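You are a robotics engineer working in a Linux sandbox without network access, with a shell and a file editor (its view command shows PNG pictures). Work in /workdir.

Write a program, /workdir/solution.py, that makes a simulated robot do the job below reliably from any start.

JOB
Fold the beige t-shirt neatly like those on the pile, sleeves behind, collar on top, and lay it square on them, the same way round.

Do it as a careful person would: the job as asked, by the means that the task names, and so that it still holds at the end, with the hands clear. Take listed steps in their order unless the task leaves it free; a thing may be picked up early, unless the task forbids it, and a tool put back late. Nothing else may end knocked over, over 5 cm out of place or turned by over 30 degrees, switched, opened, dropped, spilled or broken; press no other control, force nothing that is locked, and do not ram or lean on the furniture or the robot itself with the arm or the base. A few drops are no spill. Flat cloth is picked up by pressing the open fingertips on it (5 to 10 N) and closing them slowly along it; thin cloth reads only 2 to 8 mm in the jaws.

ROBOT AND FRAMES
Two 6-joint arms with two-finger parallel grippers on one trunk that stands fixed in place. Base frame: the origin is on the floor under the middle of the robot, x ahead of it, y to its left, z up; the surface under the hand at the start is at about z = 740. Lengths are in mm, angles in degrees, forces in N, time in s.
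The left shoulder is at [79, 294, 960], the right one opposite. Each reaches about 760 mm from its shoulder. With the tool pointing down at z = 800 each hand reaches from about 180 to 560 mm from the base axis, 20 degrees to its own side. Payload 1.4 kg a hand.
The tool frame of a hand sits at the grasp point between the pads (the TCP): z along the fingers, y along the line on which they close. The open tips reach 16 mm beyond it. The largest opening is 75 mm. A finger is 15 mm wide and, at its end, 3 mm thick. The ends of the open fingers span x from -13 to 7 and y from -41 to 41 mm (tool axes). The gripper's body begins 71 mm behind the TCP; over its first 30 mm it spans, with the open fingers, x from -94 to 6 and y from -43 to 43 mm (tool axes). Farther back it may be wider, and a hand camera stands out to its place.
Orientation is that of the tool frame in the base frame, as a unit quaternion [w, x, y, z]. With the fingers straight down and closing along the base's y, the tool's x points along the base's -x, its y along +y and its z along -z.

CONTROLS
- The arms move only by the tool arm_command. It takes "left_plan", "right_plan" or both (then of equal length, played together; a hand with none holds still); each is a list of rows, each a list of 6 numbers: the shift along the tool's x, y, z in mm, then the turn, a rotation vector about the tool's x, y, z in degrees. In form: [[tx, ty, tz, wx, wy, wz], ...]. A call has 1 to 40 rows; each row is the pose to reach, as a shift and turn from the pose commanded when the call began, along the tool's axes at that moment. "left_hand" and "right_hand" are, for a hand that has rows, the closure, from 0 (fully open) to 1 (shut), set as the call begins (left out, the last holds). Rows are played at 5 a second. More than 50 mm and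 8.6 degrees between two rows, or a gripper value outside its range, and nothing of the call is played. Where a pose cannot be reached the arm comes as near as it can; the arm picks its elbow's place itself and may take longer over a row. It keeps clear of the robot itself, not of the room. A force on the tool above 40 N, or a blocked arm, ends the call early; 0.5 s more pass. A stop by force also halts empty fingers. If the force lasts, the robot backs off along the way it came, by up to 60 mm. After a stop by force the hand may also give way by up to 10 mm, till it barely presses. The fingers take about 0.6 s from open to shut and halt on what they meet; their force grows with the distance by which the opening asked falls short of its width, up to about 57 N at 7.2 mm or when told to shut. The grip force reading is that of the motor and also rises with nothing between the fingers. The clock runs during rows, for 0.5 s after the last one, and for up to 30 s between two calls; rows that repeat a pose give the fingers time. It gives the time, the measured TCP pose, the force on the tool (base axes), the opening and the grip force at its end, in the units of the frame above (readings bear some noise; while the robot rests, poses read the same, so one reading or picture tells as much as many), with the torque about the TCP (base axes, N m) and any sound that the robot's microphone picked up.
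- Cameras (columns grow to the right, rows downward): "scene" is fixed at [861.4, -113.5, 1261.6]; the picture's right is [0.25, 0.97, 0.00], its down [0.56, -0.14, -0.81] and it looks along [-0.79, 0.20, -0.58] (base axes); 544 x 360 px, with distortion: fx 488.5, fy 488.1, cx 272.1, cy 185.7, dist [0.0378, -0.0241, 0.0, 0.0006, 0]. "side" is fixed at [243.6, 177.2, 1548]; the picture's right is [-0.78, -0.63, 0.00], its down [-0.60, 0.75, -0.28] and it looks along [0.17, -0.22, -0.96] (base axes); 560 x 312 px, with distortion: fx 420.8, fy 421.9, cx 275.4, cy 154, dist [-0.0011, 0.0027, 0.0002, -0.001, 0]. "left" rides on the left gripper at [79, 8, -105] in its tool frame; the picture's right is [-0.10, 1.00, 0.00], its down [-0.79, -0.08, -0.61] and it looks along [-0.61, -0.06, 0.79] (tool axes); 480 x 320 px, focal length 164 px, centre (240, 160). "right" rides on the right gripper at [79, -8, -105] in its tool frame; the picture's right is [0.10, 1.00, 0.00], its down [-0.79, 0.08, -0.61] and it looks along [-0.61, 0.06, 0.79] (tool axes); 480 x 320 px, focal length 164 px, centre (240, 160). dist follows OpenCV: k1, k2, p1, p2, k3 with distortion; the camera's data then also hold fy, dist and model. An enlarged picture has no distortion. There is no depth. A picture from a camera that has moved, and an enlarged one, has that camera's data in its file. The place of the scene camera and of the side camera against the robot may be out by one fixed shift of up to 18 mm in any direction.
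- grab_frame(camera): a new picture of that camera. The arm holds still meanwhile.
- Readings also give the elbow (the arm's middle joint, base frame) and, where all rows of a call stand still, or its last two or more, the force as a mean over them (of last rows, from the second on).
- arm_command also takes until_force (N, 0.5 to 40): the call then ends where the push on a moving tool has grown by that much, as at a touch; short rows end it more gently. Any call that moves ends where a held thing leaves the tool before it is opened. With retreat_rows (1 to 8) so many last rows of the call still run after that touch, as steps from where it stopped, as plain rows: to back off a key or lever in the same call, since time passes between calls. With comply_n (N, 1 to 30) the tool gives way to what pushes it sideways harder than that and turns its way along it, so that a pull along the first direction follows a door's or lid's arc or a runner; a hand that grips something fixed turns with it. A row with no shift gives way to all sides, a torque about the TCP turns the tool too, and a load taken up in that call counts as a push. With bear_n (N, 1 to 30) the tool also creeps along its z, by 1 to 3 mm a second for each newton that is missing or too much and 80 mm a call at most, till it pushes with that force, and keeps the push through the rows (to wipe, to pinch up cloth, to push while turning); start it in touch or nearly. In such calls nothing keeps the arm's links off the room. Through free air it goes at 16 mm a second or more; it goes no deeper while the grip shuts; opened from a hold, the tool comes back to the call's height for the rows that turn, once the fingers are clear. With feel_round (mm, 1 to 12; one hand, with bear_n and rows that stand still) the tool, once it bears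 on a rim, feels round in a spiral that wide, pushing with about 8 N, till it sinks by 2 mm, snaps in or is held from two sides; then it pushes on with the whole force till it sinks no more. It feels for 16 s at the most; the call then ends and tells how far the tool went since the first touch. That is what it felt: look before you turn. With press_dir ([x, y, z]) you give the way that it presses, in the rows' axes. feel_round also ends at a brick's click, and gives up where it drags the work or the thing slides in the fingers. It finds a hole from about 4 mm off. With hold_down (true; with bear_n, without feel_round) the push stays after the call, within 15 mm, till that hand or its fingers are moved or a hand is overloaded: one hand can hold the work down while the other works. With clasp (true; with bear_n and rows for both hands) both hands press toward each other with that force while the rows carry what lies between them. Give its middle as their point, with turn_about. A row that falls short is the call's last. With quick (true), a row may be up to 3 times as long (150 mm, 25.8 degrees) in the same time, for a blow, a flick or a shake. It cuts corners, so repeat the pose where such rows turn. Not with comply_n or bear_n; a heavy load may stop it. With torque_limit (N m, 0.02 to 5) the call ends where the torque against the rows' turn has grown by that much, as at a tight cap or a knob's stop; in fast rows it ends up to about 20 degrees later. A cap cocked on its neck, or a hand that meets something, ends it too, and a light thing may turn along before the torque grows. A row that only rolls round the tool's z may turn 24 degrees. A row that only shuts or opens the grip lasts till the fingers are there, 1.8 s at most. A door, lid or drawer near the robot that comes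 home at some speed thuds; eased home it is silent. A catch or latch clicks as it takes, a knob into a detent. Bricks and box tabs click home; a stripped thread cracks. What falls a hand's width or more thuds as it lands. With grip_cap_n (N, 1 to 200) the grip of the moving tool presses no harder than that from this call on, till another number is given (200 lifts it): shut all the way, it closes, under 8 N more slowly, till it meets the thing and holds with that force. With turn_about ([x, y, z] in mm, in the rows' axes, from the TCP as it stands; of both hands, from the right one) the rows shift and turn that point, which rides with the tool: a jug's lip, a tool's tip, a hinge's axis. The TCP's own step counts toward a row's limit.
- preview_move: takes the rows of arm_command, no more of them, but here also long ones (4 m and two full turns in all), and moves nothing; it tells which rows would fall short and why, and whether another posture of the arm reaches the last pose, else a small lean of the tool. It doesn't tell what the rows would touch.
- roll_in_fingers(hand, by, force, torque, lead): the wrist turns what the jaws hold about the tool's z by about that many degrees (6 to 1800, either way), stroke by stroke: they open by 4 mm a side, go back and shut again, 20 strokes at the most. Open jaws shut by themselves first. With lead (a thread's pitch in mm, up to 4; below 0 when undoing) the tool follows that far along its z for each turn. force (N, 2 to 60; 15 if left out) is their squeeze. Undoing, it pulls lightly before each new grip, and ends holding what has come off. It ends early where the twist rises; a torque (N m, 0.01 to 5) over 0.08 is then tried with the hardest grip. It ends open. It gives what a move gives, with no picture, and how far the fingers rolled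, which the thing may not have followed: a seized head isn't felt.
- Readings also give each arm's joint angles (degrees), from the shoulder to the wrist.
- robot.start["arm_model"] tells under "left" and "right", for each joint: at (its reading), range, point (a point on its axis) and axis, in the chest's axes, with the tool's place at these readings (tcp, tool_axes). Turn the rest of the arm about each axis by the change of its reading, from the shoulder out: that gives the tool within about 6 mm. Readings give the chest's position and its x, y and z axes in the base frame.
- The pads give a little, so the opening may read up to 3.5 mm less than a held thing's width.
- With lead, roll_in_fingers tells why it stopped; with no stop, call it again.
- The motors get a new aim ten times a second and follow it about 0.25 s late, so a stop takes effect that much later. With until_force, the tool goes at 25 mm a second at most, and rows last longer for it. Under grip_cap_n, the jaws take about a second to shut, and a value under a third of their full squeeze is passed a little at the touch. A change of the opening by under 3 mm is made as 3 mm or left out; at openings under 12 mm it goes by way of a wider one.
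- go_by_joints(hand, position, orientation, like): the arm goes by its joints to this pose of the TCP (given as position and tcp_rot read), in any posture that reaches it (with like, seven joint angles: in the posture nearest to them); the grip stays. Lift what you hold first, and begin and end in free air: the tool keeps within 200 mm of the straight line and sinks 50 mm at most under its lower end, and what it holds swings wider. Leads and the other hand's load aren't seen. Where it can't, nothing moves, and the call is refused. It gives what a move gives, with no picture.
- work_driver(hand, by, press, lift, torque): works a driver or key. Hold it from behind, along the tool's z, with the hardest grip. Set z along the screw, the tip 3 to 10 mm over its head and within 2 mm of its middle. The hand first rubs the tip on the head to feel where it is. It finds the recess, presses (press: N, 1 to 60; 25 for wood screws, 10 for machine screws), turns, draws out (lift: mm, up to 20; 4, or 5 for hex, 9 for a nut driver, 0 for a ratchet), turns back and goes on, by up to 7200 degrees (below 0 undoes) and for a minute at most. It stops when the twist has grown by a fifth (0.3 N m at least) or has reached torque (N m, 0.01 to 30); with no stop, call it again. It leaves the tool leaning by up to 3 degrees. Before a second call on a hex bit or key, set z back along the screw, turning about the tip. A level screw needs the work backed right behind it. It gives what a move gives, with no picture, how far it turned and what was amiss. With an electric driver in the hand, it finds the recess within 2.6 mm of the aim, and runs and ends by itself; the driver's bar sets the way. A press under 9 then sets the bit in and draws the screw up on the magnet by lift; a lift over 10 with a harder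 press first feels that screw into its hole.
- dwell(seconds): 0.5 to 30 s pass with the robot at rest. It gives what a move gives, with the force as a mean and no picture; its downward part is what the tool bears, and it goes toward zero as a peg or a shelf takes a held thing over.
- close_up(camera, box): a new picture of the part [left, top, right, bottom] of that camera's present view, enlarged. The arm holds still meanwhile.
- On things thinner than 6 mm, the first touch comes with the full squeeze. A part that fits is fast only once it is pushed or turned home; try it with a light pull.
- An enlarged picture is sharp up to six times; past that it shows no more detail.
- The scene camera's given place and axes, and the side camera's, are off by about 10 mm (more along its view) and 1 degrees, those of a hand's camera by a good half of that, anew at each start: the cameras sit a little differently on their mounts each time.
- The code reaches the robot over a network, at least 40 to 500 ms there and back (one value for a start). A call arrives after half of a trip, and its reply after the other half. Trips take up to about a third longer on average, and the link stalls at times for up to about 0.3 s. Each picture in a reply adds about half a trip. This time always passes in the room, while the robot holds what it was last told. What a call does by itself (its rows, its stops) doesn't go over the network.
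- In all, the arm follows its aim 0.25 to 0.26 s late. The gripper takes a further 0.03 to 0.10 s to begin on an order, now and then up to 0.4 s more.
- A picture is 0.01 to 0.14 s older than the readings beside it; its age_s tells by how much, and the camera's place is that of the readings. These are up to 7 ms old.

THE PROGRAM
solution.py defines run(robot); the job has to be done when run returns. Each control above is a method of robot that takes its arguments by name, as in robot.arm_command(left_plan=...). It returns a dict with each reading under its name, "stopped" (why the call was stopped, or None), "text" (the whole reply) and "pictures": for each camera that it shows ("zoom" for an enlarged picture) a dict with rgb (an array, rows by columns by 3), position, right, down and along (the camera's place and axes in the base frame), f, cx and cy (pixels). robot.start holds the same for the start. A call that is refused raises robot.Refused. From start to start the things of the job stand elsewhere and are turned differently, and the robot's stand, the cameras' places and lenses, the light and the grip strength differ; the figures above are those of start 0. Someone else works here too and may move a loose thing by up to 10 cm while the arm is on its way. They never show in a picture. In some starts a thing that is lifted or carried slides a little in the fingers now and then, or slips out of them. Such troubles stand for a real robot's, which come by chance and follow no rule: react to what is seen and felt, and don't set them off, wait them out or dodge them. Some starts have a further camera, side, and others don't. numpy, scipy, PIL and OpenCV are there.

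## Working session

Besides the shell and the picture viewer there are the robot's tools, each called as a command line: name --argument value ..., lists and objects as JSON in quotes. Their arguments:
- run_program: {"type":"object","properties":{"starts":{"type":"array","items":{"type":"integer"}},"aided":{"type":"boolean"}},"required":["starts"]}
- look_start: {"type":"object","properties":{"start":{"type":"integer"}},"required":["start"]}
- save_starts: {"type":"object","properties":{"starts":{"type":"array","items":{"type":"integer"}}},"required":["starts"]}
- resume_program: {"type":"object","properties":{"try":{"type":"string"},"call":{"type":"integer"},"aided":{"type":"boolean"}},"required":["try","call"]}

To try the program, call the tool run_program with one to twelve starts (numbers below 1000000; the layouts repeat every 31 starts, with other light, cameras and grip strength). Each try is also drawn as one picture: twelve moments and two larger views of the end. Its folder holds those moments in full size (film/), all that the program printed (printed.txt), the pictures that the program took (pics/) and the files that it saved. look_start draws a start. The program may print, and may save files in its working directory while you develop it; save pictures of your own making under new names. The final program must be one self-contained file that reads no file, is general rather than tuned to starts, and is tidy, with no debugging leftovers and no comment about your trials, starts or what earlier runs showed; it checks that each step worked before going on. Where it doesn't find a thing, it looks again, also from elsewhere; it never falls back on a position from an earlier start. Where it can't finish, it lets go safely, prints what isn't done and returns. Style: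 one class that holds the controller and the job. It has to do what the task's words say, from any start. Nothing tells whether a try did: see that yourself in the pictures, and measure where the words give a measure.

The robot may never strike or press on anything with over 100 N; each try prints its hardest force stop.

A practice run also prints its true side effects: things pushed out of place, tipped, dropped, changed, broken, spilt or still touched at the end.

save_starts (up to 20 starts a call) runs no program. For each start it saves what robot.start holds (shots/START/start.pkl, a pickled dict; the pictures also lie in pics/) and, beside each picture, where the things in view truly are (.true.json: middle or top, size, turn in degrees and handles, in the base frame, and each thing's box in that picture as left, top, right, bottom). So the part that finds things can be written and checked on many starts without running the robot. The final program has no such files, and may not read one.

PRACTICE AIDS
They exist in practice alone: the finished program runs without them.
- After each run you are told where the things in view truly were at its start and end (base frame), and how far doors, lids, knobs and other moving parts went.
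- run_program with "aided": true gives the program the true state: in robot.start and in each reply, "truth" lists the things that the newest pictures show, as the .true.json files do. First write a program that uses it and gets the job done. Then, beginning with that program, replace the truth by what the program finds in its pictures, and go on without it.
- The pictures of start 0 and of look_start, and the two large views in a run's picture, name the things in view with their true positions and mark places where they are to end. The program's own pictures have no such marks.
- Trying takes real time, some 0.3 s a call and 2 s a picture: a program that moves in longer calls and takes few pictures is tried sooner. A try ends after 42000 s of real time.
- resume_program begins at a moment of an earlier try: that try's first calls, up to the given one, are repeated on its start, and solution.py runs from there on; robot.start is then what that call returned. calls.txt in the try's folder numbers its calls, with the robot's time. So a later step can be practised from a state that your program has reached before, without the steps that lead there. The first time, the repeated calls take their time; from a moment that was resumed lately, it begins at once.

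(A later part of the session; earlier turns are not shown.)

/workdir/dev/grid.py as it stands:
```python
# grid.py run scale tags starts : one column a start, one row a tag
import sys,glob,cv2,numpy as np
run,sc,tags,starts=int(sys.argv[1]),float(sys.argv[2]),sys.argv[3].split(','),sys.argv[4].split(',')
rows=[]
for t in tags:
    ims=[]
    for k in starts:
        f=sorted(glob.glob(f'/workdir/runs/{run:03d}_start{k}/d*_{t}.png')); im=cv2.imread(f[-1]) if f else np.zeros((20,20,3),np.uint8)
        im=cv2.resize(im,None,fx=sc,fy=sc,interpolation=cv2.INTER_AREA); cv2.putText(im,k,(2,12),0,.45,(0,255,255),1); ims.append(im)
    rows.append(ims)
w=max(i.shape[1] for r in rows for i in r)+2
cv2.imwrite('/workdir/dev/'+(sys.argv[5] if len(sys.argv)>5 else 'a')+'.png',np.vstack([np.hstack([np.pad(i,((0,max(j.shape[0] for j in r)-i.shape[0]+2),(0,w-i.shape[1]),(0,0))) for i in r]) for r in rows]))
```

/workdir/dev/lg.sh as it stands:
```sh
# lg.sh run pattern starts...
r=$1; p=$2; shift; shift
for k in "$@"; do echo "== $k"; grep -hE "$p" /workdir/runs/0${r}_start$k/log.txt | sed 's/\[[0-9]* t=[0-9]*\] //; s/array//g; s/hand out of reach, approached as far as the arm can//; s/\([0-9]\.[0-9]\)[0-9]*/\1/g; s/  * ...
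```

run_program --starts '[0,1,3,5,6,9,15,16,22,23,25,27]' --aided true

```text
start 0: the program ran to its end; ended at 147 s after 88 calls; force stops 0; side effects: none; picture: runs/020_start0/film.png
truly, at the start (base frame, mm): beige t-shirt middle [494.0, 53.0, 742.0], its own corners (two of the hem, then the upper outer ends) [[315.0, -168.0, 742.0], [227.0, 153.0, 742.0], [538.0, 327.0, 743.0], [671.0, -160.0, 743.0]], the middle of its top edge [690.0, 107.0, 742.0], 100% lying open; side handle middle [444.0, 470.0, 762.0], turned -75.0 degrees; water pan middle [230.0, 458.0, 772.0], turned -75.0 degrees; lid knob middle [343.0, 499.0, 757.0], turned -75.0 degrees; handle rest middle [438.0, 494.0, 750.0], turned -75.0 degrees; side handle middle [431.0, 518.0, 762.0], turned -75.0 degrees; folded beige t-shirt middle [522.0, -326.0, 771.0], turned -80.0 degrees; folded beige t-shirt middle [523.0, -318.0, 750.0], turned -83.0 degrees
truly, at the end (base frame, mm): beige t-shirt middle [492.0, -317.0, 792.0], its own corners (two of the hem, then the upper outer ends) [[583.0, -200.0, 765.0], [600.0, -416.0, 764.0], [519.0, -342.0, 783.0], [504.0, -359.0, 783.0]], the middle of its top edge [580.0, -279.0, 793.0], 32% lying open; water pan middle [230.0, 458.0, 772.0], turned -75.0 degrees; lid knob middle [343.0, 499.0, 757.0], turned -75.0 degrees; fire door middle [148.0, 594.0, 784.0], turned -75.0 degrees; handle rest middle [438.0, 494.0, 750.0], turned -75.0 degrees; folded beige t-shirt middle [522.0, -326.0, 771.0], turned -80.0 degrees; folded beige t-shirt middle [523.0, -318.0, 750.0], turned -83.0 degrees; parts stand middle [123.0, 678.0, 763.0], turned -75.0 degrees

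start 1: the program ran to its end; ended at 167 s after 87 calls; force stops 0; side effects: none; picture: runs/020_start1/film.png
truly, at the start (base frame, mm): beige t-shirt middle [494.0, 124.0, 742.0], its own corners (two of the hem, then the upper outer ends) [[315.0, -98.0, 742.0], [227.0, 224.0, 742.0], [538.0, 398.0, 743.0], [671.0, -89.0, 743.0]], the middle of its top edge [690.0, 178.0, 742.0], 100% lying open; folded beige t-shirt middle [508.0, -275.0, 771.0], turned -81.0 degrees; folded beige t-shirt middle [509.0, -267.0, 750.0], turned -84.0 degrees; water pan middle [230.0, 529.0, 772.0], turned -75.0 degrees; side handle middle [444.0, 541.0, 762.0], turned -75.0 degrees; lid knob middle [343.0, 570.0, 757.0], turned -75.0 degrees; handle rest middle [438.0, 565.0, 750.0], turned -75.0 degrees; side handle middle [431.0, 589.0, 762.0], turned -75.0 degrees
truly, at the end (base frame, mm): beige t-shirt middle [501.0, -280.0, 793.0], its own corners (two of the hem, then the upper outer ends) [[611.0, -222.0, 783.0], [595.0, -363.0, 747.0], [517.0, -326.0, 790.0], [521.0, -316.0, 783.0]], the middle of its top edge [592.0, -247.0, 797.0], 31% lying open; water pan middle [230.0, 529.0, 772.0], turned -75.0 degrees; lid knob middle [343.0, 570.0, 757.0], turned -75.0 degrees; fire door middle [148.0, 664.0, 784.0], turned -75.0 degrees; folded beige t-shirt middle [508.0, -275.0, 771.0], turned -81.0 degrees; handle rest middle [438.0, 565.0, 750.0], turned -75.0 degrees; folded beige t-shirt middle [509.0, -267.0, 750.0], turned -84.0 degrees; smoker lid middle [349.0, 717.0, 775.0], turned -75.0 degrees; parts stand middle [123.0, 748.0, 763.0], turned -75.0 degrees

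start 3: the program ran to its end; ended at 163 s after 91 calls; force stops 0; side effects: none; picture: runs/020_start3/film.png
truly, at the start (base frame, mm): beige t-shirt middle [459.0, 89.0, 742.0], its own corners (two of the hem, then the upper outer ends) [[279.0, -133.0, 742.0], [191.0, 188.0, 742.0], [503.0, 363.0, 743.0], [636.0, -124.0, 743.0]], the middle of its top edge [654.0, 142.0, 742.0], 100% lying open; side handle middle [409.0, 505.0, 762.0], turned -75.0 degrees; lid knob middle [307.0, 535.0, 757.0], turned -75.0 degrees; water pan middle [194.0, 493.0, 772.0], turned -75.0 degrees; handle rest middle [402.0, 530.0, 750.0], turned -75.0 degrees; side handle middle [396.0, 554.0, 762.0], turned -75.0 degrees; folded beige t-shirt middle [482.0, -295.0, 771.0], turned -81.0 degrees; folded beige t-shirt middle [482.0, -288.0, 750.0], turned -83.0 degrees
truly, at the end (base frame, mm): beige t-shirt middle [465.0, -304.0, 789.0], its own corners (two of the hem, then the upper outer ends) [[559.0, -194.0, 789.0], [569.0, -363.0, 788.0], [503.0, -347.0, 790.0], [467.0, -290.0, 783.0]], the middle of its top edge [559.0, -289.0, 789.0], 35% lying open; water pan middle [194.0, 493.0, 772.0], turned -75.0 degrees; lid knob middle [307.0, 535.0, 757.0], turned -75.0 degrees; side handle middle [409.0, 505.0, 762.0], turned -75.0 degrees; handle rest middle [402.0, 530.0, 750.0], turned -75.0 degrees; folded beige t-shirt middle [482.0, -295.0, 771.0], turned -81.0 degrees; smoker lid middle [314.0, 682.0, 775.0], turned -75.0 degrees; folded beige t-shirt middle [482.0, -288.0, 750.0], turned -83.0 degrees

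start 5: the program ran to its end; ended at 146 s after 90 calls; force stops 0; side effects: none; picture: runs/020_start5/film.png
truly, at the start (base frame, mm): beige t-shirt middle [459.0, -53.0, 742.0], its own corners (two of the hem, then the upper outer ends) [[279.0, -274.0, 742.0], [191.0, 47.0, 742.0], [503.0, 221.0, 743.0], [636.0, -266.0, 743.0]], the middle of its top edge [654.0, 1.0, 742.0], 100% lying open; water pan middle [194.0, 352.0, 772.0], turned -75.0 degrees; side handle middle [409.0, 364.0, 762.0], turned -75.0 degrees; lid knob middle [307.0, 393.0, 757.0], turned -75.0 degrees; handle rest middle [402.0, 388.0, 750.0], turned -75.0 degrees; side handle middle [396.0, 412.0, 762.0], turned -75.0 degrees; folded beige t-shirt middle [478.0, -476.0, 771.0], turned -73.0 degrees; folded beige t-shirt middle [478.0, -466.0, 750.0], turned -76.0 degrees
truly, at the end (base frame, mm): beige t-shirt middle [456.0, -456.0, 798.0], its own corners (two of the hem, then the upper outer ends) [[553.0, -392.0, 797.0], [529.0, -409.0, 788.0], [522.0, -503.0, 782.0], [485.0, -519.0, 787.0]], the middle of its top edge [544.0, -416.0, 810.0], 28% lying open; lid knob middle [307.0, 393.0, 757.0], turned -75.0 degrees; water pan middle [194.0, 352.0, 772.0], turned -75.0 degrees; smoker lid middle [314.0, 540.0, 775.0], turned -75.0 degrees; side handle middle [396.0, 412.0, 762.0], turned -75.0 degrees; side handle middle [409.0, 364.0, 762.0], turned -75.0 degrees; handle rest middle [402.0, 388.0, 750.0], turned -75.0 degrees; folded beige t-shirt middle [478.0, -476.0, 771.0], turned -73.0 degrees; folded beige t-shirt middle [478.0, -466.0, 750.0], turned -76.0 degrees; parts stand middle [88.0, 572.0, 763.0], turned -75.0 degrees; leaflet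 middle [606.0, 605.0, 873.0], turned -75.0 degrees

start 6: the program ran to its end; ended at 185 s after 90 calls; force stops 0; side effects: none; picture: runs/020_start6/film.png
truly, at the start (base frame, mm): beige t-shirt middle [459.0, 160.0, 742.0], its own corners (two of the hem, then the upper outer ends) [[279.0, -62.0, 742.0], [191.0, 259.0, 742.0], [503.0, 433.0, 743.0], [636.0, -54.0, 743.0]], the middle of its top edge [654.0, 213.0, 742.0], 100% lying open; folded beige t-shirt middle [487.0, -283.0, 771.0], turned -88.0 degrees; folded beige t-shirt middle [489.0, -277.0, 750.0], turned -90.0 degrees; water pan middle [194.0, 564.0, 772.0], turned -75.0 degrees; side handle middle [409.0, 576.0, 762.0], turned -75.0 degrees; lid knob middle [307.0, 605.0, 757.0], turned -75.0 degrees; handle rest middle [402.0, 600.0, 750.0], turned -75.0 degrees; side handle middle [396.0, 624.0, 762.0], turned -75.0 degrees
truly, at the end (base frame, mm): beige t-shirt middle [482.0, -317.0, 788.0], its own corners (two of the hem, then the upper outer ends) [[559.0, -253.0, 783.0], [544.0, -371.0, 751.0], [492.0, -354.0, 788.0], [502.0, -319.0, 783.0]], the middle of its top edge [579.0, -307.0, 785.0], 29% lying open; water pan middle [194.0, 564.0, 772.0], turned -75.0 degrees; lid knob middle [307.0, 605.0, 757.0], turned -75.0 degrees; handle rest middle [402.0, 600.0, 750.0], turned -75.0 degrees; folded beige t-shirt middle [487.0, -283.0, 771.0], turned -88.0 degrees; folded beige t-shirt middle [489.0, -277.0, 750.0], turned -90.0 degrees; fire door middle [112.0, 700.0, 784.0], turned -75.0 degrees; smoker lid middle [314.0, 752.0, 775.0], turned -75.0 degrees

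start 9: the program ran to its end; ended at 172 s after 91 calls; force stops 0; side effects: none; picture: runs/020_start9/film.png
truly, at the start (base frame, mm): beige t-shirt middle [459.0, 18.0, 742.0], its own corners (two of the hem, then the upper outer ends) [[279.0, -204.0, 742.0], [191.0, 118.0, 742.0], [503.0, 292.0, 743.0], [636.0, -195.0, 743.0]], the middle of its top edge [654.0, 72.0, 742.0], 100% lying open; side handle middle [409.0, 435.0, 762.0], turned -75.0 degrees; lid knob middle [307.0, 464.0, 757.0], turned -75.0 degrees; water pan middle [194.0, 423.0, 772.0], turned -75.0 degrees; handle rest middle [402.0, 459.0, 750.0], turned -75.0 degrees; side handle middle [396.0, 483.0, 762.0], turned -75.0 degrees; folded beige t-shirt middle [471.0, -390.0, 771.0], turned -86.0 degrees; folded beige t-shirt middle [473.0, -384.0, 750.0], turned -89.0 degrees; smoker lid middle [314.0, 611.0, 775.0], turned -75.0 degrees
truly, at the end (base frame, mm): beige t-shirt middle [446.0, -387.0, 793.0], its own corners (two of the hem, then the upper outer ends) [[566.0, -305.0, 789.0], [536.0, -460.0, 783.0], [469.0, -404.0, 786.0], [469.0, -420.0, 783.0]], the middle of its top edge [539.0, -381.0, 788.0], 33% lying open; water pan middle [194.0, 423.0, 772.0], turned -75.0 degrees; side handle middle [409.0, 435.0, 762.0], turned -75.0 degrees; handle rest middle [402.0, 459.0, 750.0], turned -75.0 degrees; folded beige t-shirt middle [471.0, -390.0, 771.0], turned -86.0 degrees; folded beige t-shirt middle [473.0, -384.0, 750.0], turned -89.0 degrees; parts stand middle [88.0, 642.0, 763.0], turned -75.0 degrees; leaflet middle [606.0, 675.0, 873.0], turned -75.0 degrees

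start 15: the program ran to its end; ended at 144 s after 90 calls; force stops 0; side effects: none; picture: runs/020_start15/film.png
truly, at the start (base frame, mm): beige t-shirt middle [459.0, 18.0, 742.0], its own corners (two of the hem, then the upper outer ends) [[279.0, -204.0, 742.0], [191.0, 118.0, 742.0], [503.0, 292.0, 743.0], [636.0, -195.0, 743.0]], the middle of its top edge [654.0, 72.0, 742.0], 100% lying open; folded beige t-shirt middle [519.0, -383.0, 771.0], turned -62.0 degrees; folded beige t-shirt middle [521.0, -376.0, 750.0], turned -65.0 degrees; water pan middle [194.0, 423.0, 772.0], turned -75.0 degrees; side handle middle [409.0, 435.0, 762.0], turned -75.0 degrees; lid knob middle [307.0, 464.0, 757.0], turned -75.0 degrees; handle rest middle [402.0, 459.0, 750.0], turned -75.0 degrees; side handle middle [396.0, 483.0, 762.0], turned -75.0 degrees
truly, at the end (base frame, mm): beige t-shirt middle [519.0, -403.0, 791.0], its own corners (two of the hem, then the upper outer ends) [[579.0, -287.0, 783.0], [640.0, -434.0, 747.0], [587.0, -475.0, 741.0], [509.0, -402.0, 783.0]], the middle of its top edge [590.0, -370.0, 788.0], 29% lying open; lid knob middle [307.0, 464.0, 757.0], turned -75.0 degrees; water pan middle [194.0, 423.0, 772.0], turned -75.0 degrees; side handle middle [409.0, 435.0, 762.0], turned -75.0 degrees; handle rest middle [402.0, 459.0, 750.0], turned -75.0 degrees; smoker lid middle [314.0, 611.0, 775.0], turned -75.0 degrees; fire door middle [112.0, 558.0, 784.0], turned -75.0 degrees; folded beige t-shirt middle [519.0, -383.0, 771.0], turned -62.0 degrees; folded beige t-shirt middle [521.0, -376.0, 750.0], turned -65.0 degrees; parts stand middle [88.0, 642.0, 763.0], turned -75.0 degrees; leaflet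 middle [606.0, 675.0, 873.0], turned -75.0 degrees

start 16: the program ran to its end; ended at 145 s after 87 calls; force stops 0; side effects: none; picture: runs/020_start16/film.png
truly, at the start (base frame, mm): beige t-shirt middle [530.0, 89.0, 742.0], its own corners (two of the hem, then the upper outer ends) [[350.0, -133.0, 742.0], [262.0, 188.0, 742.0], [574.0, 363.0, 743.0], [707.0, -124.0, 743.0]], the middle of its top edge [725.0, 142.0, 742.0], 100% lying open; folded beige t-shirt middle [551.0, -345.0, 771.0], turned -85.0 degrees; water pan middle [265.0, 493.0, 772.0], turned -75.0 degrees; folded beige t-shirt middle [552.0, -338.0, 750.0], turned -87.0 degrees; lid knob middle [378.0, 535.0, 757.0], turned -75.0 degrees; side handle middle [480.0, 505.0, 762.0], turned -75.0 degrees
truly, at the end (base frame, mm): beige t-shirt middle [544.0, -344.0, 795.0], its own corners (two of the hem, then the upper outer ends) [[651.0, -315.0, 783.0], [617.0, -420.0, 783.0], [564.0, -354.0, 786.0], [554.0, -397.0, 782.0]], the middle of its top edge [642.0, -310.0, 801.0], 29% lying open; water pan middle [265.0, 493.0, 772.0], turned -75.0 degrees; fire door middle [183.0, 629.0, 784.0], turned -75.0 degrees; side handle middle [480.0, 505.0, 762.0], turned -75.0 degrees; side handle middle [466.0, 554.0, 762.0], turned -75.0 degrees; handle rest middle [473.0, 530.0, 750.0], turned -75.0 degrees; smoker lid middle [385.0, 682.0, 775.0], turned -75.0 degrees; folded beige t-shirt middle [551.0, -345.0, 771.0], turned -85.0 degrees; folded beige t-shirt middle [552.0, -338.0, 750.0], turned -87.0 degrees; parts stand middle [158.0, 713.0, 763.0], turned -75.0 degrees

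start 22: the program ran to its end; ended at 146 s after 91 calls; force stops 0; side effects: none; picture: runs/020_start22/film.png
truly, at the start (base frame, mm): beige t-shirt middle [459.0, -53.0, 742.0], its own corners (two of the hem, then the upper outer ends) [[279.0, -274.0, 742.0], [191.0, 47.0, 742.0], [503.0, 221.0, 743.0], [636.0, -266.0, 743.0]], the middle of its top edge [654.0, 1.0, 742.0], 100% lying open; water pan middle [194.0, 352.0, 772.0], turned -75.0 degrees; lid knob middle [307.0, 393.0, 757.0], turned -75.0 degrees; side handle middle [409.0, 364.0, 762.0], turned -75.0 degrees; folded beige t-shirt middle [473.0, -506.0, 771.0], turned -92.0 degrees; folded beige t-shirt middle [475.0, -501.0, 750.0], turned -94.0 degrees; handle rest middle [402.0, 388.0, 750.0], turned -75.0 degrees; side handle middle [396.0, 412.0, 762.0], turned -75.0 degrees
truly, at the end (base frame, mm): beige t-shirt middle [474.0, -517.0, 789.0], its own corners (two of the hem, then the upper outer ends) [[597.0, -449.0, 775.0], [521.0, -605.0, 741.0], [495.0, -564.0, 787.0], [505.0, -529.0, 783.0]], the middle of its top edge [574.0, -520.0, 792.0], 33% lying open; lid knob middle [307.0, 393.0, 757.0], turned -75.0 degrees; smoker lid middle [314.0, 540.0, 775.0], turned -75.0 degrees; water pan middle [194.0, 352.0, 772.0], turned -75.0 degrees; side handle middle [396.0, 412.0, 762.0], turned -75.0 degrees; side handle middle [409.0, 364.0, 762.0], turned -75.0 degrees; handle rest middle [402.0, 388.0, 750.0], turned -75.0 degrees; folded beige t-shirt middle [473.0, -506.0, 771.0], turned -92.0 degrees; folded beige t-shirt middle [475.0, -501.0, 750.0], turned -94.0 degrees; leaflet middle [606.0, 605.0, 873.0], turned -75.0 degrees

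start 23: the program ran to its end; ended at 170 s after 86 calls; force stops 0; side effects: none; picture: runs/020_start23/film.png
truly, at the start (base frame, mm): beige t-shirt middle [459.0, -53.0, 742.0], its own corners (two of the hem, then the upper outer ends) [[279.0, -274.0, 742.0], [191.0, 47.0, 742.0], [503.0, 221.0, 743.0], [636.0, -266.0, 743.0]], the middle of its top edge [654.0, 1.0, 742.0], 100% lying open; water pan middle [194.0, 352.0, 772.0], turned -75.0 degrees; side handle middle [409.0, 364.0, 762.0], turned -75.0 degrees; lid knob middle [307.0, 393.0, 757.0], turned -75.0 degrees; folded beige t-shirt middle [551.0, -476.0, 771.0], turned -100.0 degrees; folded beige t-shirt middle [554.0, -472.0, 750.0], turned -102.0 degrees; handle rest middle [402.0, 388.0, 750.0], turned -75.0 degrees; side handle middle [396.0, 412.0, 762.0], turned -75.0 degrees
truly, at the end (base frame, mm): beige t-shirt middle [543.0, -480.0, 795.0], its own corners (two of the hem, then the upper outer ends) [[669.0, -399.0, 782.0], [609.0, -561.0, 783.0], [562.0, -480.0, 787.0], [564.0, -514.0, 783.0]], the middle of its top edge [641.0, -477.0, 794.0], 31% lying open; lid knob middle [307.0, 393.0, 757.0], turned -75.0 degrees; water pan middle [194.0, 352.0, 772.0], turned -75.0 degrees; smoker lid middle [314.0, 540.0, 775.0], turned -75.0 degrees; side handle middle [396.0, 412.0, 762.0], turned -75.0 degrees; fire door middle [112.0, 488.0, 784.0], turned -75.0 degrees; side handle middle [409.0, 364.0, 762.0], turned -75.0 degrees; handle rest middle [402.0, 388.0, 750.0], turned -75.0 degrees; parts stand middle [88.0, 572.0, 763.0], turned -75.0 degrees; folded beige t-shirt middle [551.0, -476.0, 771.0], turned -100.0 degrees; folded beige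 t-shirt middle [554.0, -472.0, 750.0], turned -102.0 degrees; leaflet middle [606.0, 605.0, 873.0], turned -75.0 degrees

start 25: the program ran to its end; ended at 152 s after 87 calls; force stops 0; side effects: none; picture: runs/020_start25/film.png
truly, at the start (base frame, mm): beige t-shirt middle [530.0, 89.0, 742.0], its own corners (two of the hem, then the upper outer ends) [[350.0, -133.0, 742.0], [262.0, 188.0, 742.0], [574.0, 363.0, 743.0], [707.0, -124.0, 743.0]], the middle of its top edge [725.0, 142.0, 742.0], 100% lying open; water pan middle [265.0, 493.0, 772.0], turned -75.0 degrees; lid knob middle [378.0, 535.0, 757.0], turned -75.0 degrees; side handle middle [480.0, 505.0, 762.0], turned -75.0 degrees; handle rest middle [473.0, 530.0, 750.0], turned -75.0 degrees; side handle middle [466.0, 554.0, 762.0], turned -75.0 degrees; folded beige t-shirt middle [551.0, -290.0, 771.0], turned -70.0 degrees; folded beige t-shirt middle [550.0, -280.0, 750.0], turned -73.0 degrees
truly, at the end (base frame, mm): beige t-shirt middle [526.0, -294.0, 794.0], its own corners (two of the hem, then the upper outer ends) [[574.0, -215.0, 783.0], [637.0, -356.0, 783.0], [574.0, -338.0, 789.0], [545.0, -344.0, 783.0]], the middle of its top edge [605.0, -229.0, 808.0], 30% lying open; water pan middle [265.0, 493.0, 772.0], turned -75.0 degrees; lid knob middle [378.0, 535.0, 757.0], turned -75.0 degrees; fire door middle [183.0, 629.0, 784.0], turned -75.0 degrees; side handle middle [480.0, 505.0, 762.0], turned -75.0 degrees; side handle middle [466.0, 554.0, 762.0], turned -75.0 degrees; handle rest middle [473.0, 530.0, 750.0], turned -75.0 degrees; smoker lid middle [385.0, 682.0, 775.0], turned -75.0 degrees; folded beige t-shirt middle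 [551.0, -290.0, 771.0], turned -70.0 degrees; folded beige t-shirt middle [550.0, -280.0, 750.0], turned -73.0 degrees; parts stand middle [158.0, 713.0, 763.0], turned -75.0 degrees

start 27: the program ran to its end; ended at 150 s after 85 calls; force stops 0; side effects: none; picture: runs/020_start27/film.png
truly, at the start (base frame, mm): beige t-shirt middle [494.0, 53.0, 742.0], its own corners (two of the hem, then the upper outer ends) [[315.0, -168.0, 742.0], [227.0, 153.0, 742.0], [538.0, 327.0, 743.0], [671.0, -160.0, 743.0]], the middle of its top edge [690.0, 107.0, 742.0], 100% lying open; side handle middle [444.0, 470.0, 762.0], turned -75.0 degrees; water pan middle [230.0, 458.0, 772.0], turned -75.0 degrees; lid knob middle [343.0, 499.0, 757.0], turned -75.0 degrees; handle rest middle [438.0, 494.0, 750.0], turned -75.0 degrees; side handle middle [431.0, 518.0, 762.0], turned -75.0 degrees; folded beige t-shirt middle [576.0, -368.0, 771.0], turned -87.0 degrees; folded beige t-shirt middle [578.0, -362.0, 750.0], turned -90.0 degrees
truly, at the end (base frame, mm): beige t-shirt middle [577.0, -366.0, 794.0], its own corners (two of the hem, then the upper outer ends) [[686.0, -292.0, 782.0], [637.0, -459.0, 780.0], [599.0, -430.0, 785.0], [608.0, -375.0, 783.0]], the middle of its top edge [669.0, -357.0, 800.0], 31% lying open; water pan middle [230.0, 458.0, 772.0], turned -75.0 degrees; fire door middle [148.0, 594.0, 784.0], turned -75.0 degrees; folded beige t-shirt middle [576.0, -368.0, 771.0], turned -87.0 degrees; parts stand middle [123.0, 678.0, 763.0], turned -75.0 degrees; folded beige t-shirt middle [578.0, -362.0, 750.0], turned -90.0 degrees
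```

```bash
cd /workdir; python3 dev/grid.py 20 0.55 top_half,top_left,top_drawn,final,final2 0,1,3,5,6,9 a; python3 dev/grid.py 20 0.55 top_half,top_left,top_drawn,final,final2 15,16,22,23,25,27 b; sh dev/lg.sh 20 "VARIANT|grips|line |dragged|body at|Error|\.\. |ONPILE" 0 1 3 5 6 9 15 16 22 23 25 27
```

```text
== 0
VARIANT 0.4 {'high': 90} 130 {'opening': 60, 'depth': 42}
hem grips {'left': (9, 152, -90, -10), 'right': (9, 152, -90, 10)}
line 195.9 32.8 45
dragged 42.3 -12.5 -4.1
dragged -4.8 0.4 0.8
cuff at [355.5 171.4] body at [353.6 430.9] 6.9
body at [333.4 201.2] -2.0
ONPILE [[-120, -74], [65, -111], [81, 132], [-125, 114], [65, 36]] 44.0
== 1
VARIANT 0.7 {'high': 190} 175 {'opening': 60, 'depth': 42}
hem grips {'left': (9, 152, -90, 10), 'right': (9, 152, -90, 10)}
line 184.1 19.3 35
dragged 53.0 -8.2 -3.0
dragged -10.6 -0.8 0.2
cuff at [358.6 167.3] body at [317. 414.1] 9.0
body at [319. 173.2] -1.2
ONPILE [[-101, -101], [78, -113], [115, 100], [-110, 96], [87, 15]] 42.0
== 3
VARIANT 0.4 {'high': 140, 'tuck': True} 215 {'opening': 44, 'depth': 26}
hem grips {'left': (9, 152, -60, -25), 'right': (9, 152, -90, 10)}
line 188.7 27.5 -10
dragged 92.5 -20.2 -5.8
dragged 4.0 -2.0 -1.7
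cuff at [360.7 164. ] body at [362. 399.6] 6.8
body at [337.5 166.1] -2.3
ONPILE [[-108, -98], [81, -106], [106, 112], [-113, 116], [77, -6]] 48.0
== 5
VARIANT 0.7 {'high': 90} 175 {'opening': 44, 'depth': 26}
hem grips {'left': (9, 152, -60, -25), 'right': (9, 152, -90, 10)}
line 150.0 0 0
dragged 93.3 -14.9 -0.8
dragged -1.8 -8.7 0.1
cuff at [354.6 170. ] body at [375.5 411. ] -0.8
body at [339.2 186.8] -3.6
ONPILE [[-106, -48], [44, -109], [101, 107], [-117, 112], [81, 38]] 53.0
== 6
VARIANT 0.4 {'high': 190} 215 {'opening': 60, 'depth': 42}
hem grips {'left': (9, 152, -60, -25), 'right': (9, 152, -90, 10)}
line 243.8 0 40
dragged 55.9 -3.5 -1.9
dragged -6.2 8.8 1.2
cuff at [391.7 216.5] body at [318.3 456.9] 17.7
body at [336.4 161.9] 0.3
ONPILE [[-106, -118], [66, -134], [93, 74], [-91, 67], [91, -27]] 35.0
== 9
VARIANT 0.7 {'high': 140, 'tuck': True} 130 {'opening': 60, 'depth': 42}
hem grips {'left': (9, 152, -60, -25), 'right': (9, 152, -90, 10)}
 .. None ["left : row 6 (row 6: the arm would meet the robot's body; short by 33.0 mm and 0.0 degrees)"]
line 205.2 0.2 40
dragged 55.0 -10.0 -0.2
dragged -12.1 -4.7 0.2
cuff at [378.5 176.4] body at [342.2 404.2] 14.5
body at [336.3 178.3] -3.4
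ONPILE [[-123, -70], [79, -110], [109, 98], [-121, 102], [68, 4]] 33.0
== 15
VARIANT 0.4 {'high': 90} 215 {'opening': 44, 'depth': 26}
hem grips {'left': (9, 152, -60, -25), 'right': (9, 152, -90, 10)}
line 150.0 0 -5
dragged 102.7 -17.7 -1.2
dragged -2.5 -22.0 -2.7
cuff at [328.8 149.7] body at [387.4 384. ] -13.7
body at [347.5 173.4] -7.7
ONPILE [[-80, -106], [58, -137], [104, 92], [-110, 97], [69, -22]] 58.0
== 16
VARIANT 0.7 {'high': 190} 130 {'opening': 44, 'depth': 26}
hem grips {'left': (9, 152, -90, 10), 'right': (9, 152, -90, 10)}
line 204.0 0 45
dragged 50.8 2.6 -0.7
dragged -11.9 -0.6 -1.2
cuff at [361.1 186.7] body at [316.5 430.4] 10.5
body at [329.6 172.6] 0.1
ONPILE [[-96, -82], [80, -93], [113, 96], [-112, 96], [94, 27]] 44.0
== 22
VARIANT 0.4 {'high': 140, 'tuck': True} 175 {'opening': 60, 'depth': 42}
hem grips {'left': (9, 152, -60, -25), 'right': (9, 152, -90, 10)}
 .. None ["left : row 6 (row 6: the arm would meet the robot's body; short by 15.0 mm and 0.0 degrees)"]
line 257.2 0 45
dragged 45.8 -7.1 2.4
dragged 7.7 -11.1 -1.0
cuff at [413.7 223.9] body at [337.9 457.6] 18.1
body at [356.1 171. ] -1.3
ONPILE [[-104, -102], [62, -136], [114, 91], [-87, 108], [101, -10]] 32.0
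== 23
VARIANT 0.7 {'high': 90} 130 {'opening': 60, 'depth': 42}
hem grips {'left': (9, 152, -60, -25), 'right': (9, 152, -90, 10)}
line 333.0 0 45
dragged -27.9 2.1 2.8
cuff at [358.8 228.1] body at [257.6 446.6] 28.1
body at [317.7 178.5] 9.5
ONPILE [[-98, -101], [99, -91], [87, 120], [-116, 80], [89, 15]] 44.0
== 25
VARIANT 0.4 {'high': 190} 175 {'opening': 44, 'depth': 26}
hem grips {'left': (9, 152, -90, 10), 'right': (9, 152, -90, 10)}
line 150.0 32.1 30
dragged 52.9 -2.4 -5.2
dragged -0.8 6.8 -0.4
cuff at [358.4 163.8] body at [388.2 409.7] -1.8
body at [340.5 168.1] -7.9
ONPILE [[-107, -94], [62, -102], [85, 96], [-128, 105], [72, 39]] 51.0
== 27
VARIANT 0.7 {'high': 140, 'tuck': True} 215 {'opening': 44, 'depth': 26}
hem grips {'left': (9, 152, -90, -10), 'right': (9, 152, -90, 10)}
line 295.9 0 45
dragged 5.4 -5.2 0.3
cuff at [397.9 209. ] body at [335.2 444.4] 14.4
body at [334.7 180.1] 2.9
ONPILE [[-86, -100], [92, -103], [104, 114], [-98, 98], [93, 6]] 53.0
```

View /workdir/dev/a.png

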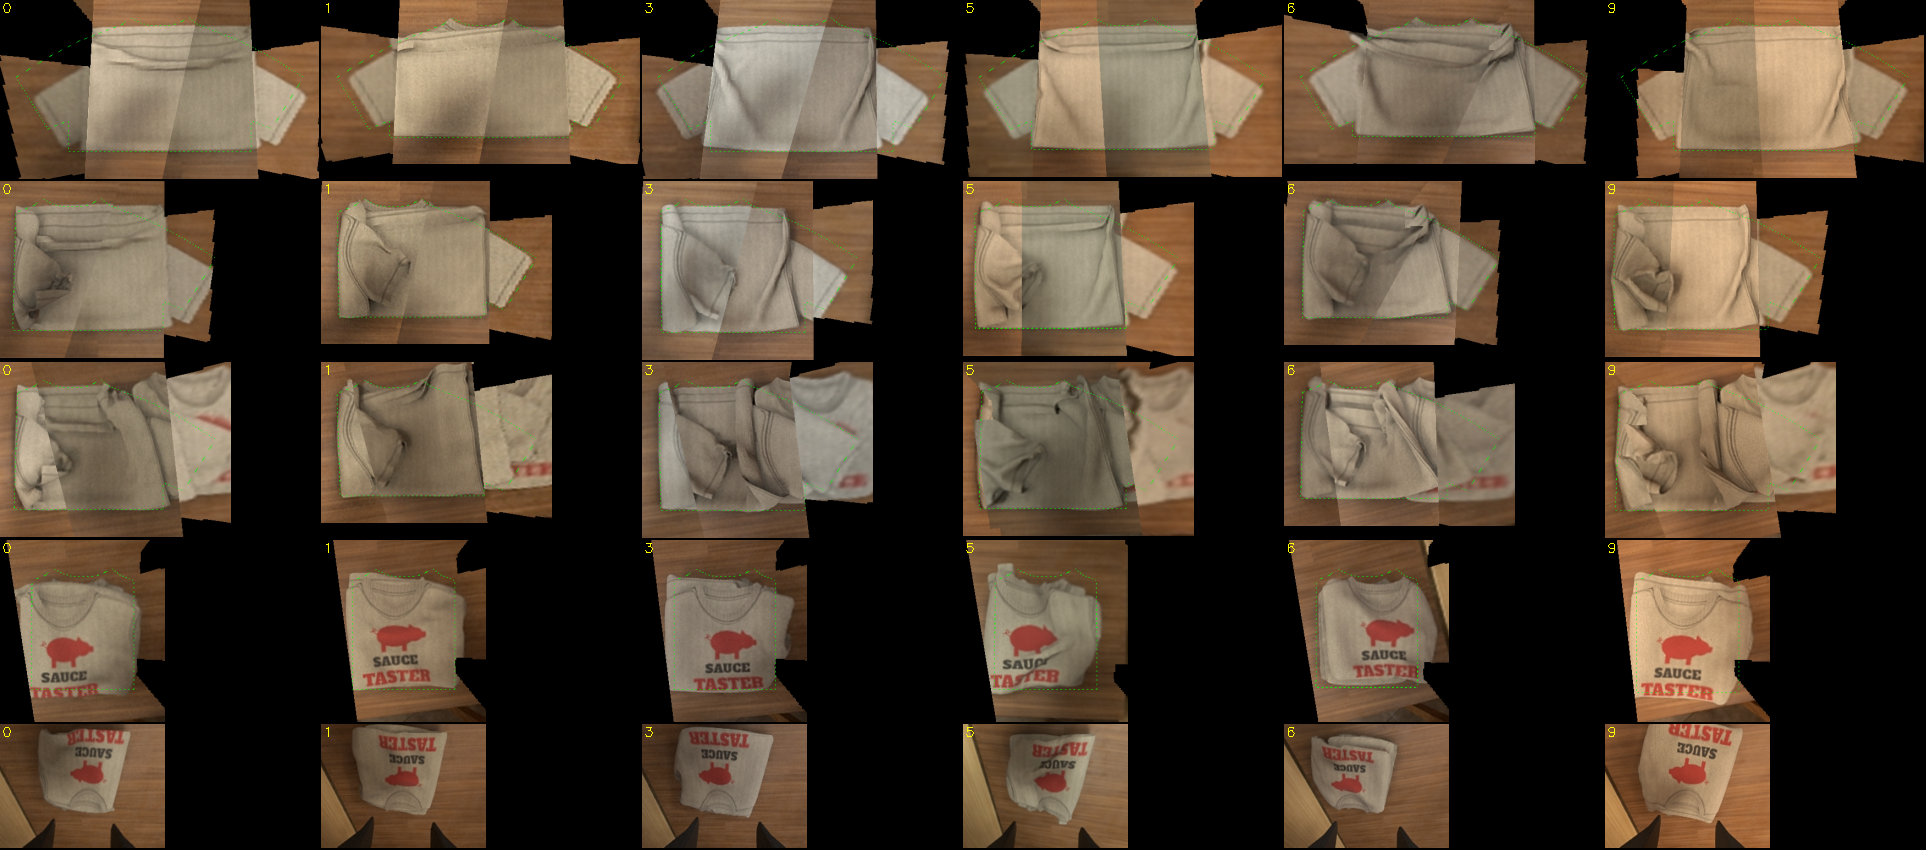

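View /workdir/dev/b.png

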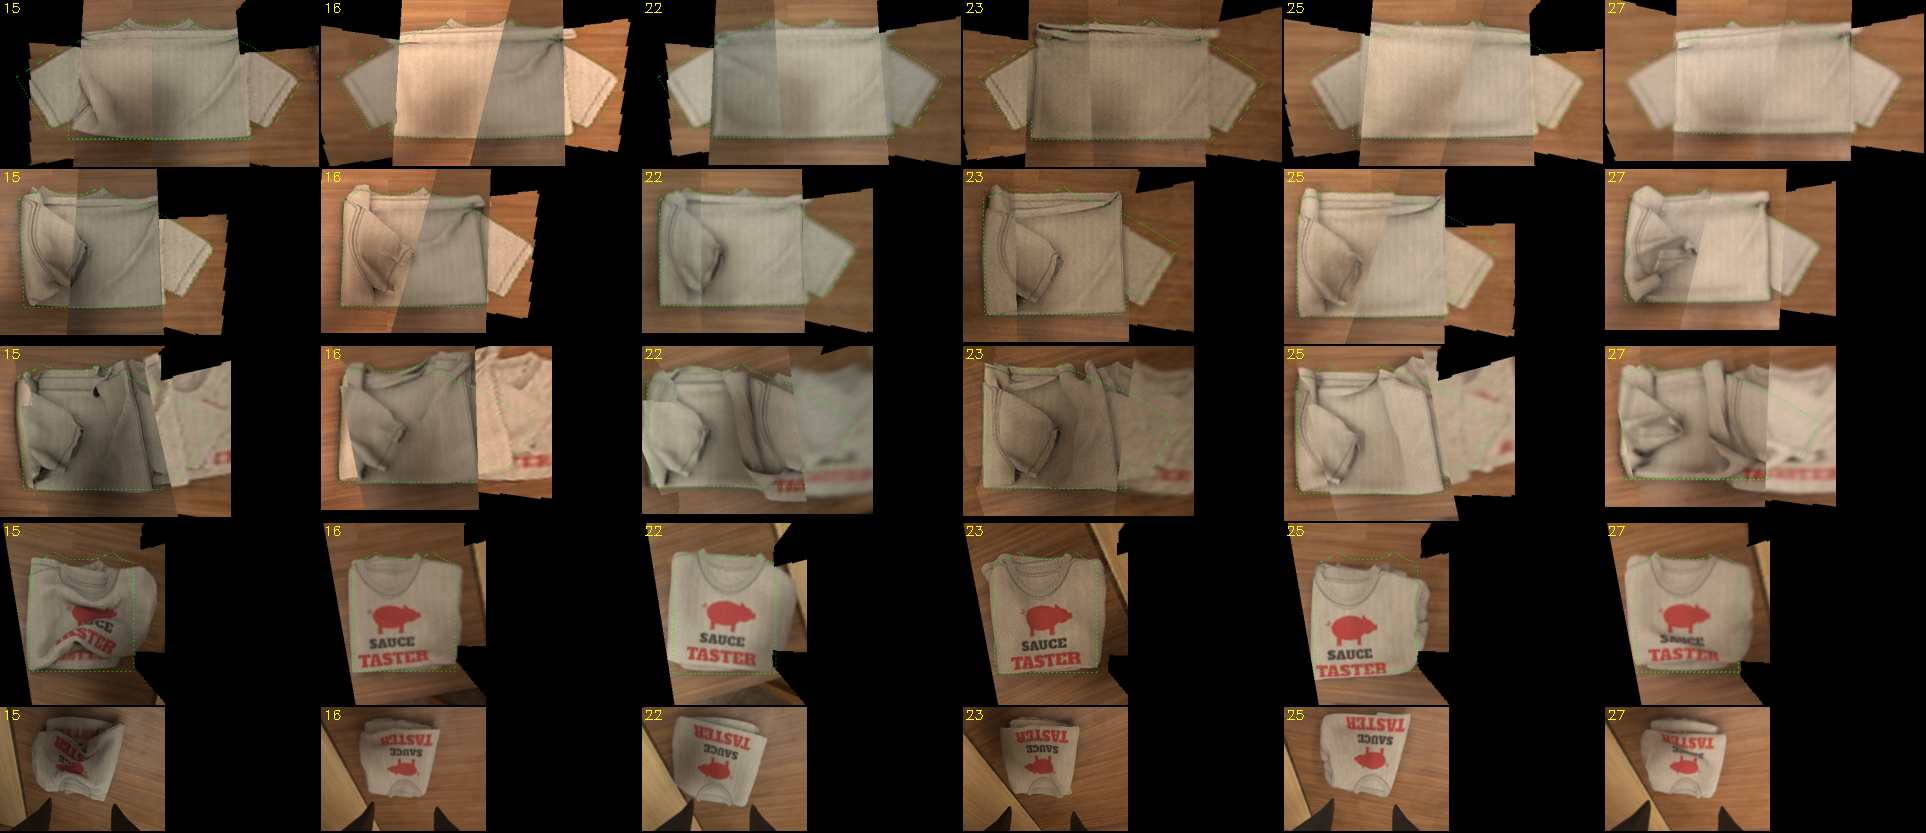

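```bash
cd /workdir; python3 dev/grid.py 20 1.0 top_left,final,final2 1,16,22,23 a; sh dev/lg.sh 20 "TRUTH (half|left|drawn|lifted)|laid|survey|left edge|put|corner" 0 3 16 22 23
```

```text
== 0
TRUTH lifted hemR,hemL,cuffL,cuffR [[199, -154], [179, 162], [357, 252], [354, -251]] neck [442, 1] top 199.0
TRUTH lifted hemR,hemL,cuffL,cuffR [[228, -158], [241, 161], [357, 251], [351, -251]] neck [440, 0] top 199.0
laid {'right': (([ 402.3, -148.2]), 29, 2.9), 'left': (([402.4, 153.9]), 27, 2.9)}
survey half [145.1 12.5 16.1 400. 400. 400. 400. 205.2]
TRUTH half hemR,hemL,cuffL,cuffR [[438, -165], [426, 129], [320, 230], [320, -273]] neck [406, -21] top 26.0
corner [-40.5 -25.8] 1
survey left [138.8 16.6 16.7 400. 400. 112.8 101.5 208.8]
TRUTH left hemR,hemL,cuffL,cuffR [[442, -160], [421, 63], [317, 6], [324, -270]] neck [409, -17] top 54.0
corner [-31.1 -10.5] 1
survey drawn [ 146.6 -162.1 7.7 400. 400. 110.6 98.4 212.1]
TRUTH drawn hemR,hemL,cuffL,cuffR [[431, -103], [421, 58], [317, 0], [327, -252]] neck [408, -21] top 58.0
left edge 103.0 [337.1 304.1]
put [330.9 -77. ] 73.0 6.8 [ 0.2 0.6 -0.7]
== 3
TRUTH lifted hemR,hemL,cuffL,cuffR [[150, -163], [120, 160], [352, 248], [358, -251]] neck [441, 0] top 200.0
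TRUTH lifted hemR,hemL,cuffL,cuffR [[227, -165], [222, 160], [350, 249], [350, -252]] neck [440, -1] top 202.0
laid {'right': (([ 402.5, -149.1]), 29, 2.8), 'left': (([401. , 154.2]), 24, 2.4)}
survey half [122.1 4.2 16.2 400. 400. 400. 400. 204.8]
TRUTH half hemR,hemL,cuffL,cuffR [[421, -115], [427, 165], [332, 264], [313, -237]] neck [411, 11] top 27.0
corner [-24.8 8.4] 1
survey left [115.2 16.5 16.8 400. 400. 95.2 95.6 205.4]
TRUTH left hemR,hemL,cuffL,cuffR [[425, -121], [419, 85], [319, -33], [319, -246]] neck [411, 3] top 39.0
corner [-30.8 13.5] 1
survey drawn [ 120.4 -165.6 7.7 400. 400. 94.7 99. 210.7]
TRUTH drawn hemR,hemL,cuffL,cuffR [[424, -67], [421, 89], [323, -30], [321, -215]] neck [414, 7] top 71.0
left edge 100.0 [341.6 266.1]
put [333. -79.6] 73.3 5.6 [ 0.1 0.7 -0.7]
== 16
TRUTH lifted hemR,hemL,cuffL,cuffR [[180, -161], [178, 154], [358, 248], [355, -253]] neck [441, -3] top 195.0
TRUTH lifted hemR,hemL,cuffL,cuffR [[238, -162], [235, 161], [353, 250], [351, -252]] neck [440, -1] top 197.0
laid {'right': (([ 402.1, -150.2]), 28, 2.0), 'left': (([399.7, 152.1]), 26, 2.6)}
survey half [164.3 -8.5 14.9 400. 400. 400. 400. 229.8]
TRUTH half hemR,hemL,cuffL,cuffR [[413, -166], [404, 160], [354, 250], [350, -252]] neck [438, -1] top 27.0
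corner [-4.9 -5.8] 1
survey left [159.7 -1.8 16.3 400. 400. 99.7 88.2 231.3]
TRUTH left hemR,hemL,cuffL,cuffR [[415, -173], [449, 50], [336, -29], [350, -260]] neck [440, -9] top 37.0
corner [-2.5 -0.4] 1
survey drawn [ 186.7 -197.3 5.8 400. 400. 105.7 88.6 232.8]
TRUTH drawn hemR,hemL,cuffL,cuffR [[446, -144], [449, 47], [337, -24], [345, -237]] neck [438, -10] top 65.0
left edge 94.0 [329.4 266.6]
put [332.2 -78.1] 72.9 6.9 [ 0.3 0.6 -0.7]
== 22
TRUTH lifted hemR,hemL,cuffL,cuffR [[181, -151], [199, 179], [361, 249], [363, -253]] neck [450, -3] top 192.0
TRUTH lifted hemR,hemL,cuffL,cuffR [[227, -154], [225, 176], [360, 249], [360, -251]] neck [449, -1] top 190.0
laid {'right': (([ 400.9, -146.2]), 20, 3.0), 'left': (([401.6, 155.2]), 22, 1.5)}
survey half [ 160.3 -141.4 15.1 400. 400. 400. 400. 230. ]
TRUTH half hemR,hemL,cuffL,cuffR [[430, -164], [418, 158], [361, 248], [357, -253]] neck [448, -3] top 26.0
corner [-4.6 -7. ] 1
survey left [ 156.8 -141.8 17. 400. 400. 93.7 98.9 231.6]
TRUTH left hemR,hemL,cuffL,cuffR [[429, -170], [446, 73], [347, -17], [357, -259]] neck [448, -9] top 35.0
corner [-2.4 1.6] 1
survey drawn [ 155. -316.9 -2.4 400. 400. 104.1 122.2 224.7]
TRUTH drawn hemR,hemL,cuffL,cuffR [[443, -30], [438, 97], [340, 9], [358, -213]] neck [440, 15] top 71.0
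left edge 132.0 [359.1 303. ]
put [331. -77.8] 71.5 5.5 [ 0.4 0.4 -0.8]
== 23
TRUTH lifted hemR,hemL,cuffL,cuffR [[249, -164], [261, 165], [348, 250], [350, -251]] neck [438, 0] top 197.0
laid {'right': (([ 402.6, -151.5]), 26, 2.8), 'left': (([402., 150.]), 26, 2.0)}
survey half [ 217.9 -137. 18.1 400. 400. 400. 400. 227.2]
TRUTH half hemR,hemL,cuffL,cuffR [[410, -159], [420, 160], [343, 255], [343, -247]] neck [433, 4] top 34.0
corner [-6.8 -0. ] 1
survey left [ 223.8 -124.7 19. 400. 400. 88.3 93.6 215.8]
TRUTH left hemR,hemL,cuffL,cuffR [[440, -154], [430, 62], [325, -41], [336, -252]] neck [419, 1] top 35.0
corner [-15.3 6.9] 1
survey drawn [ 222.3 -292.6 0.3 400. 400. 83.2 91.4 221.6]
TRUTH drawn hemR,hemL,cuffL,cuffR [[446, -104], [437, 55], [330, -44], [336, -230]] neck [425, -6] top 61.0
left edge 96.0 [301.8 273.2]
put [330.8 -79.2] 73.4 5.2 [ 0.5 0.4 -0.7]
```

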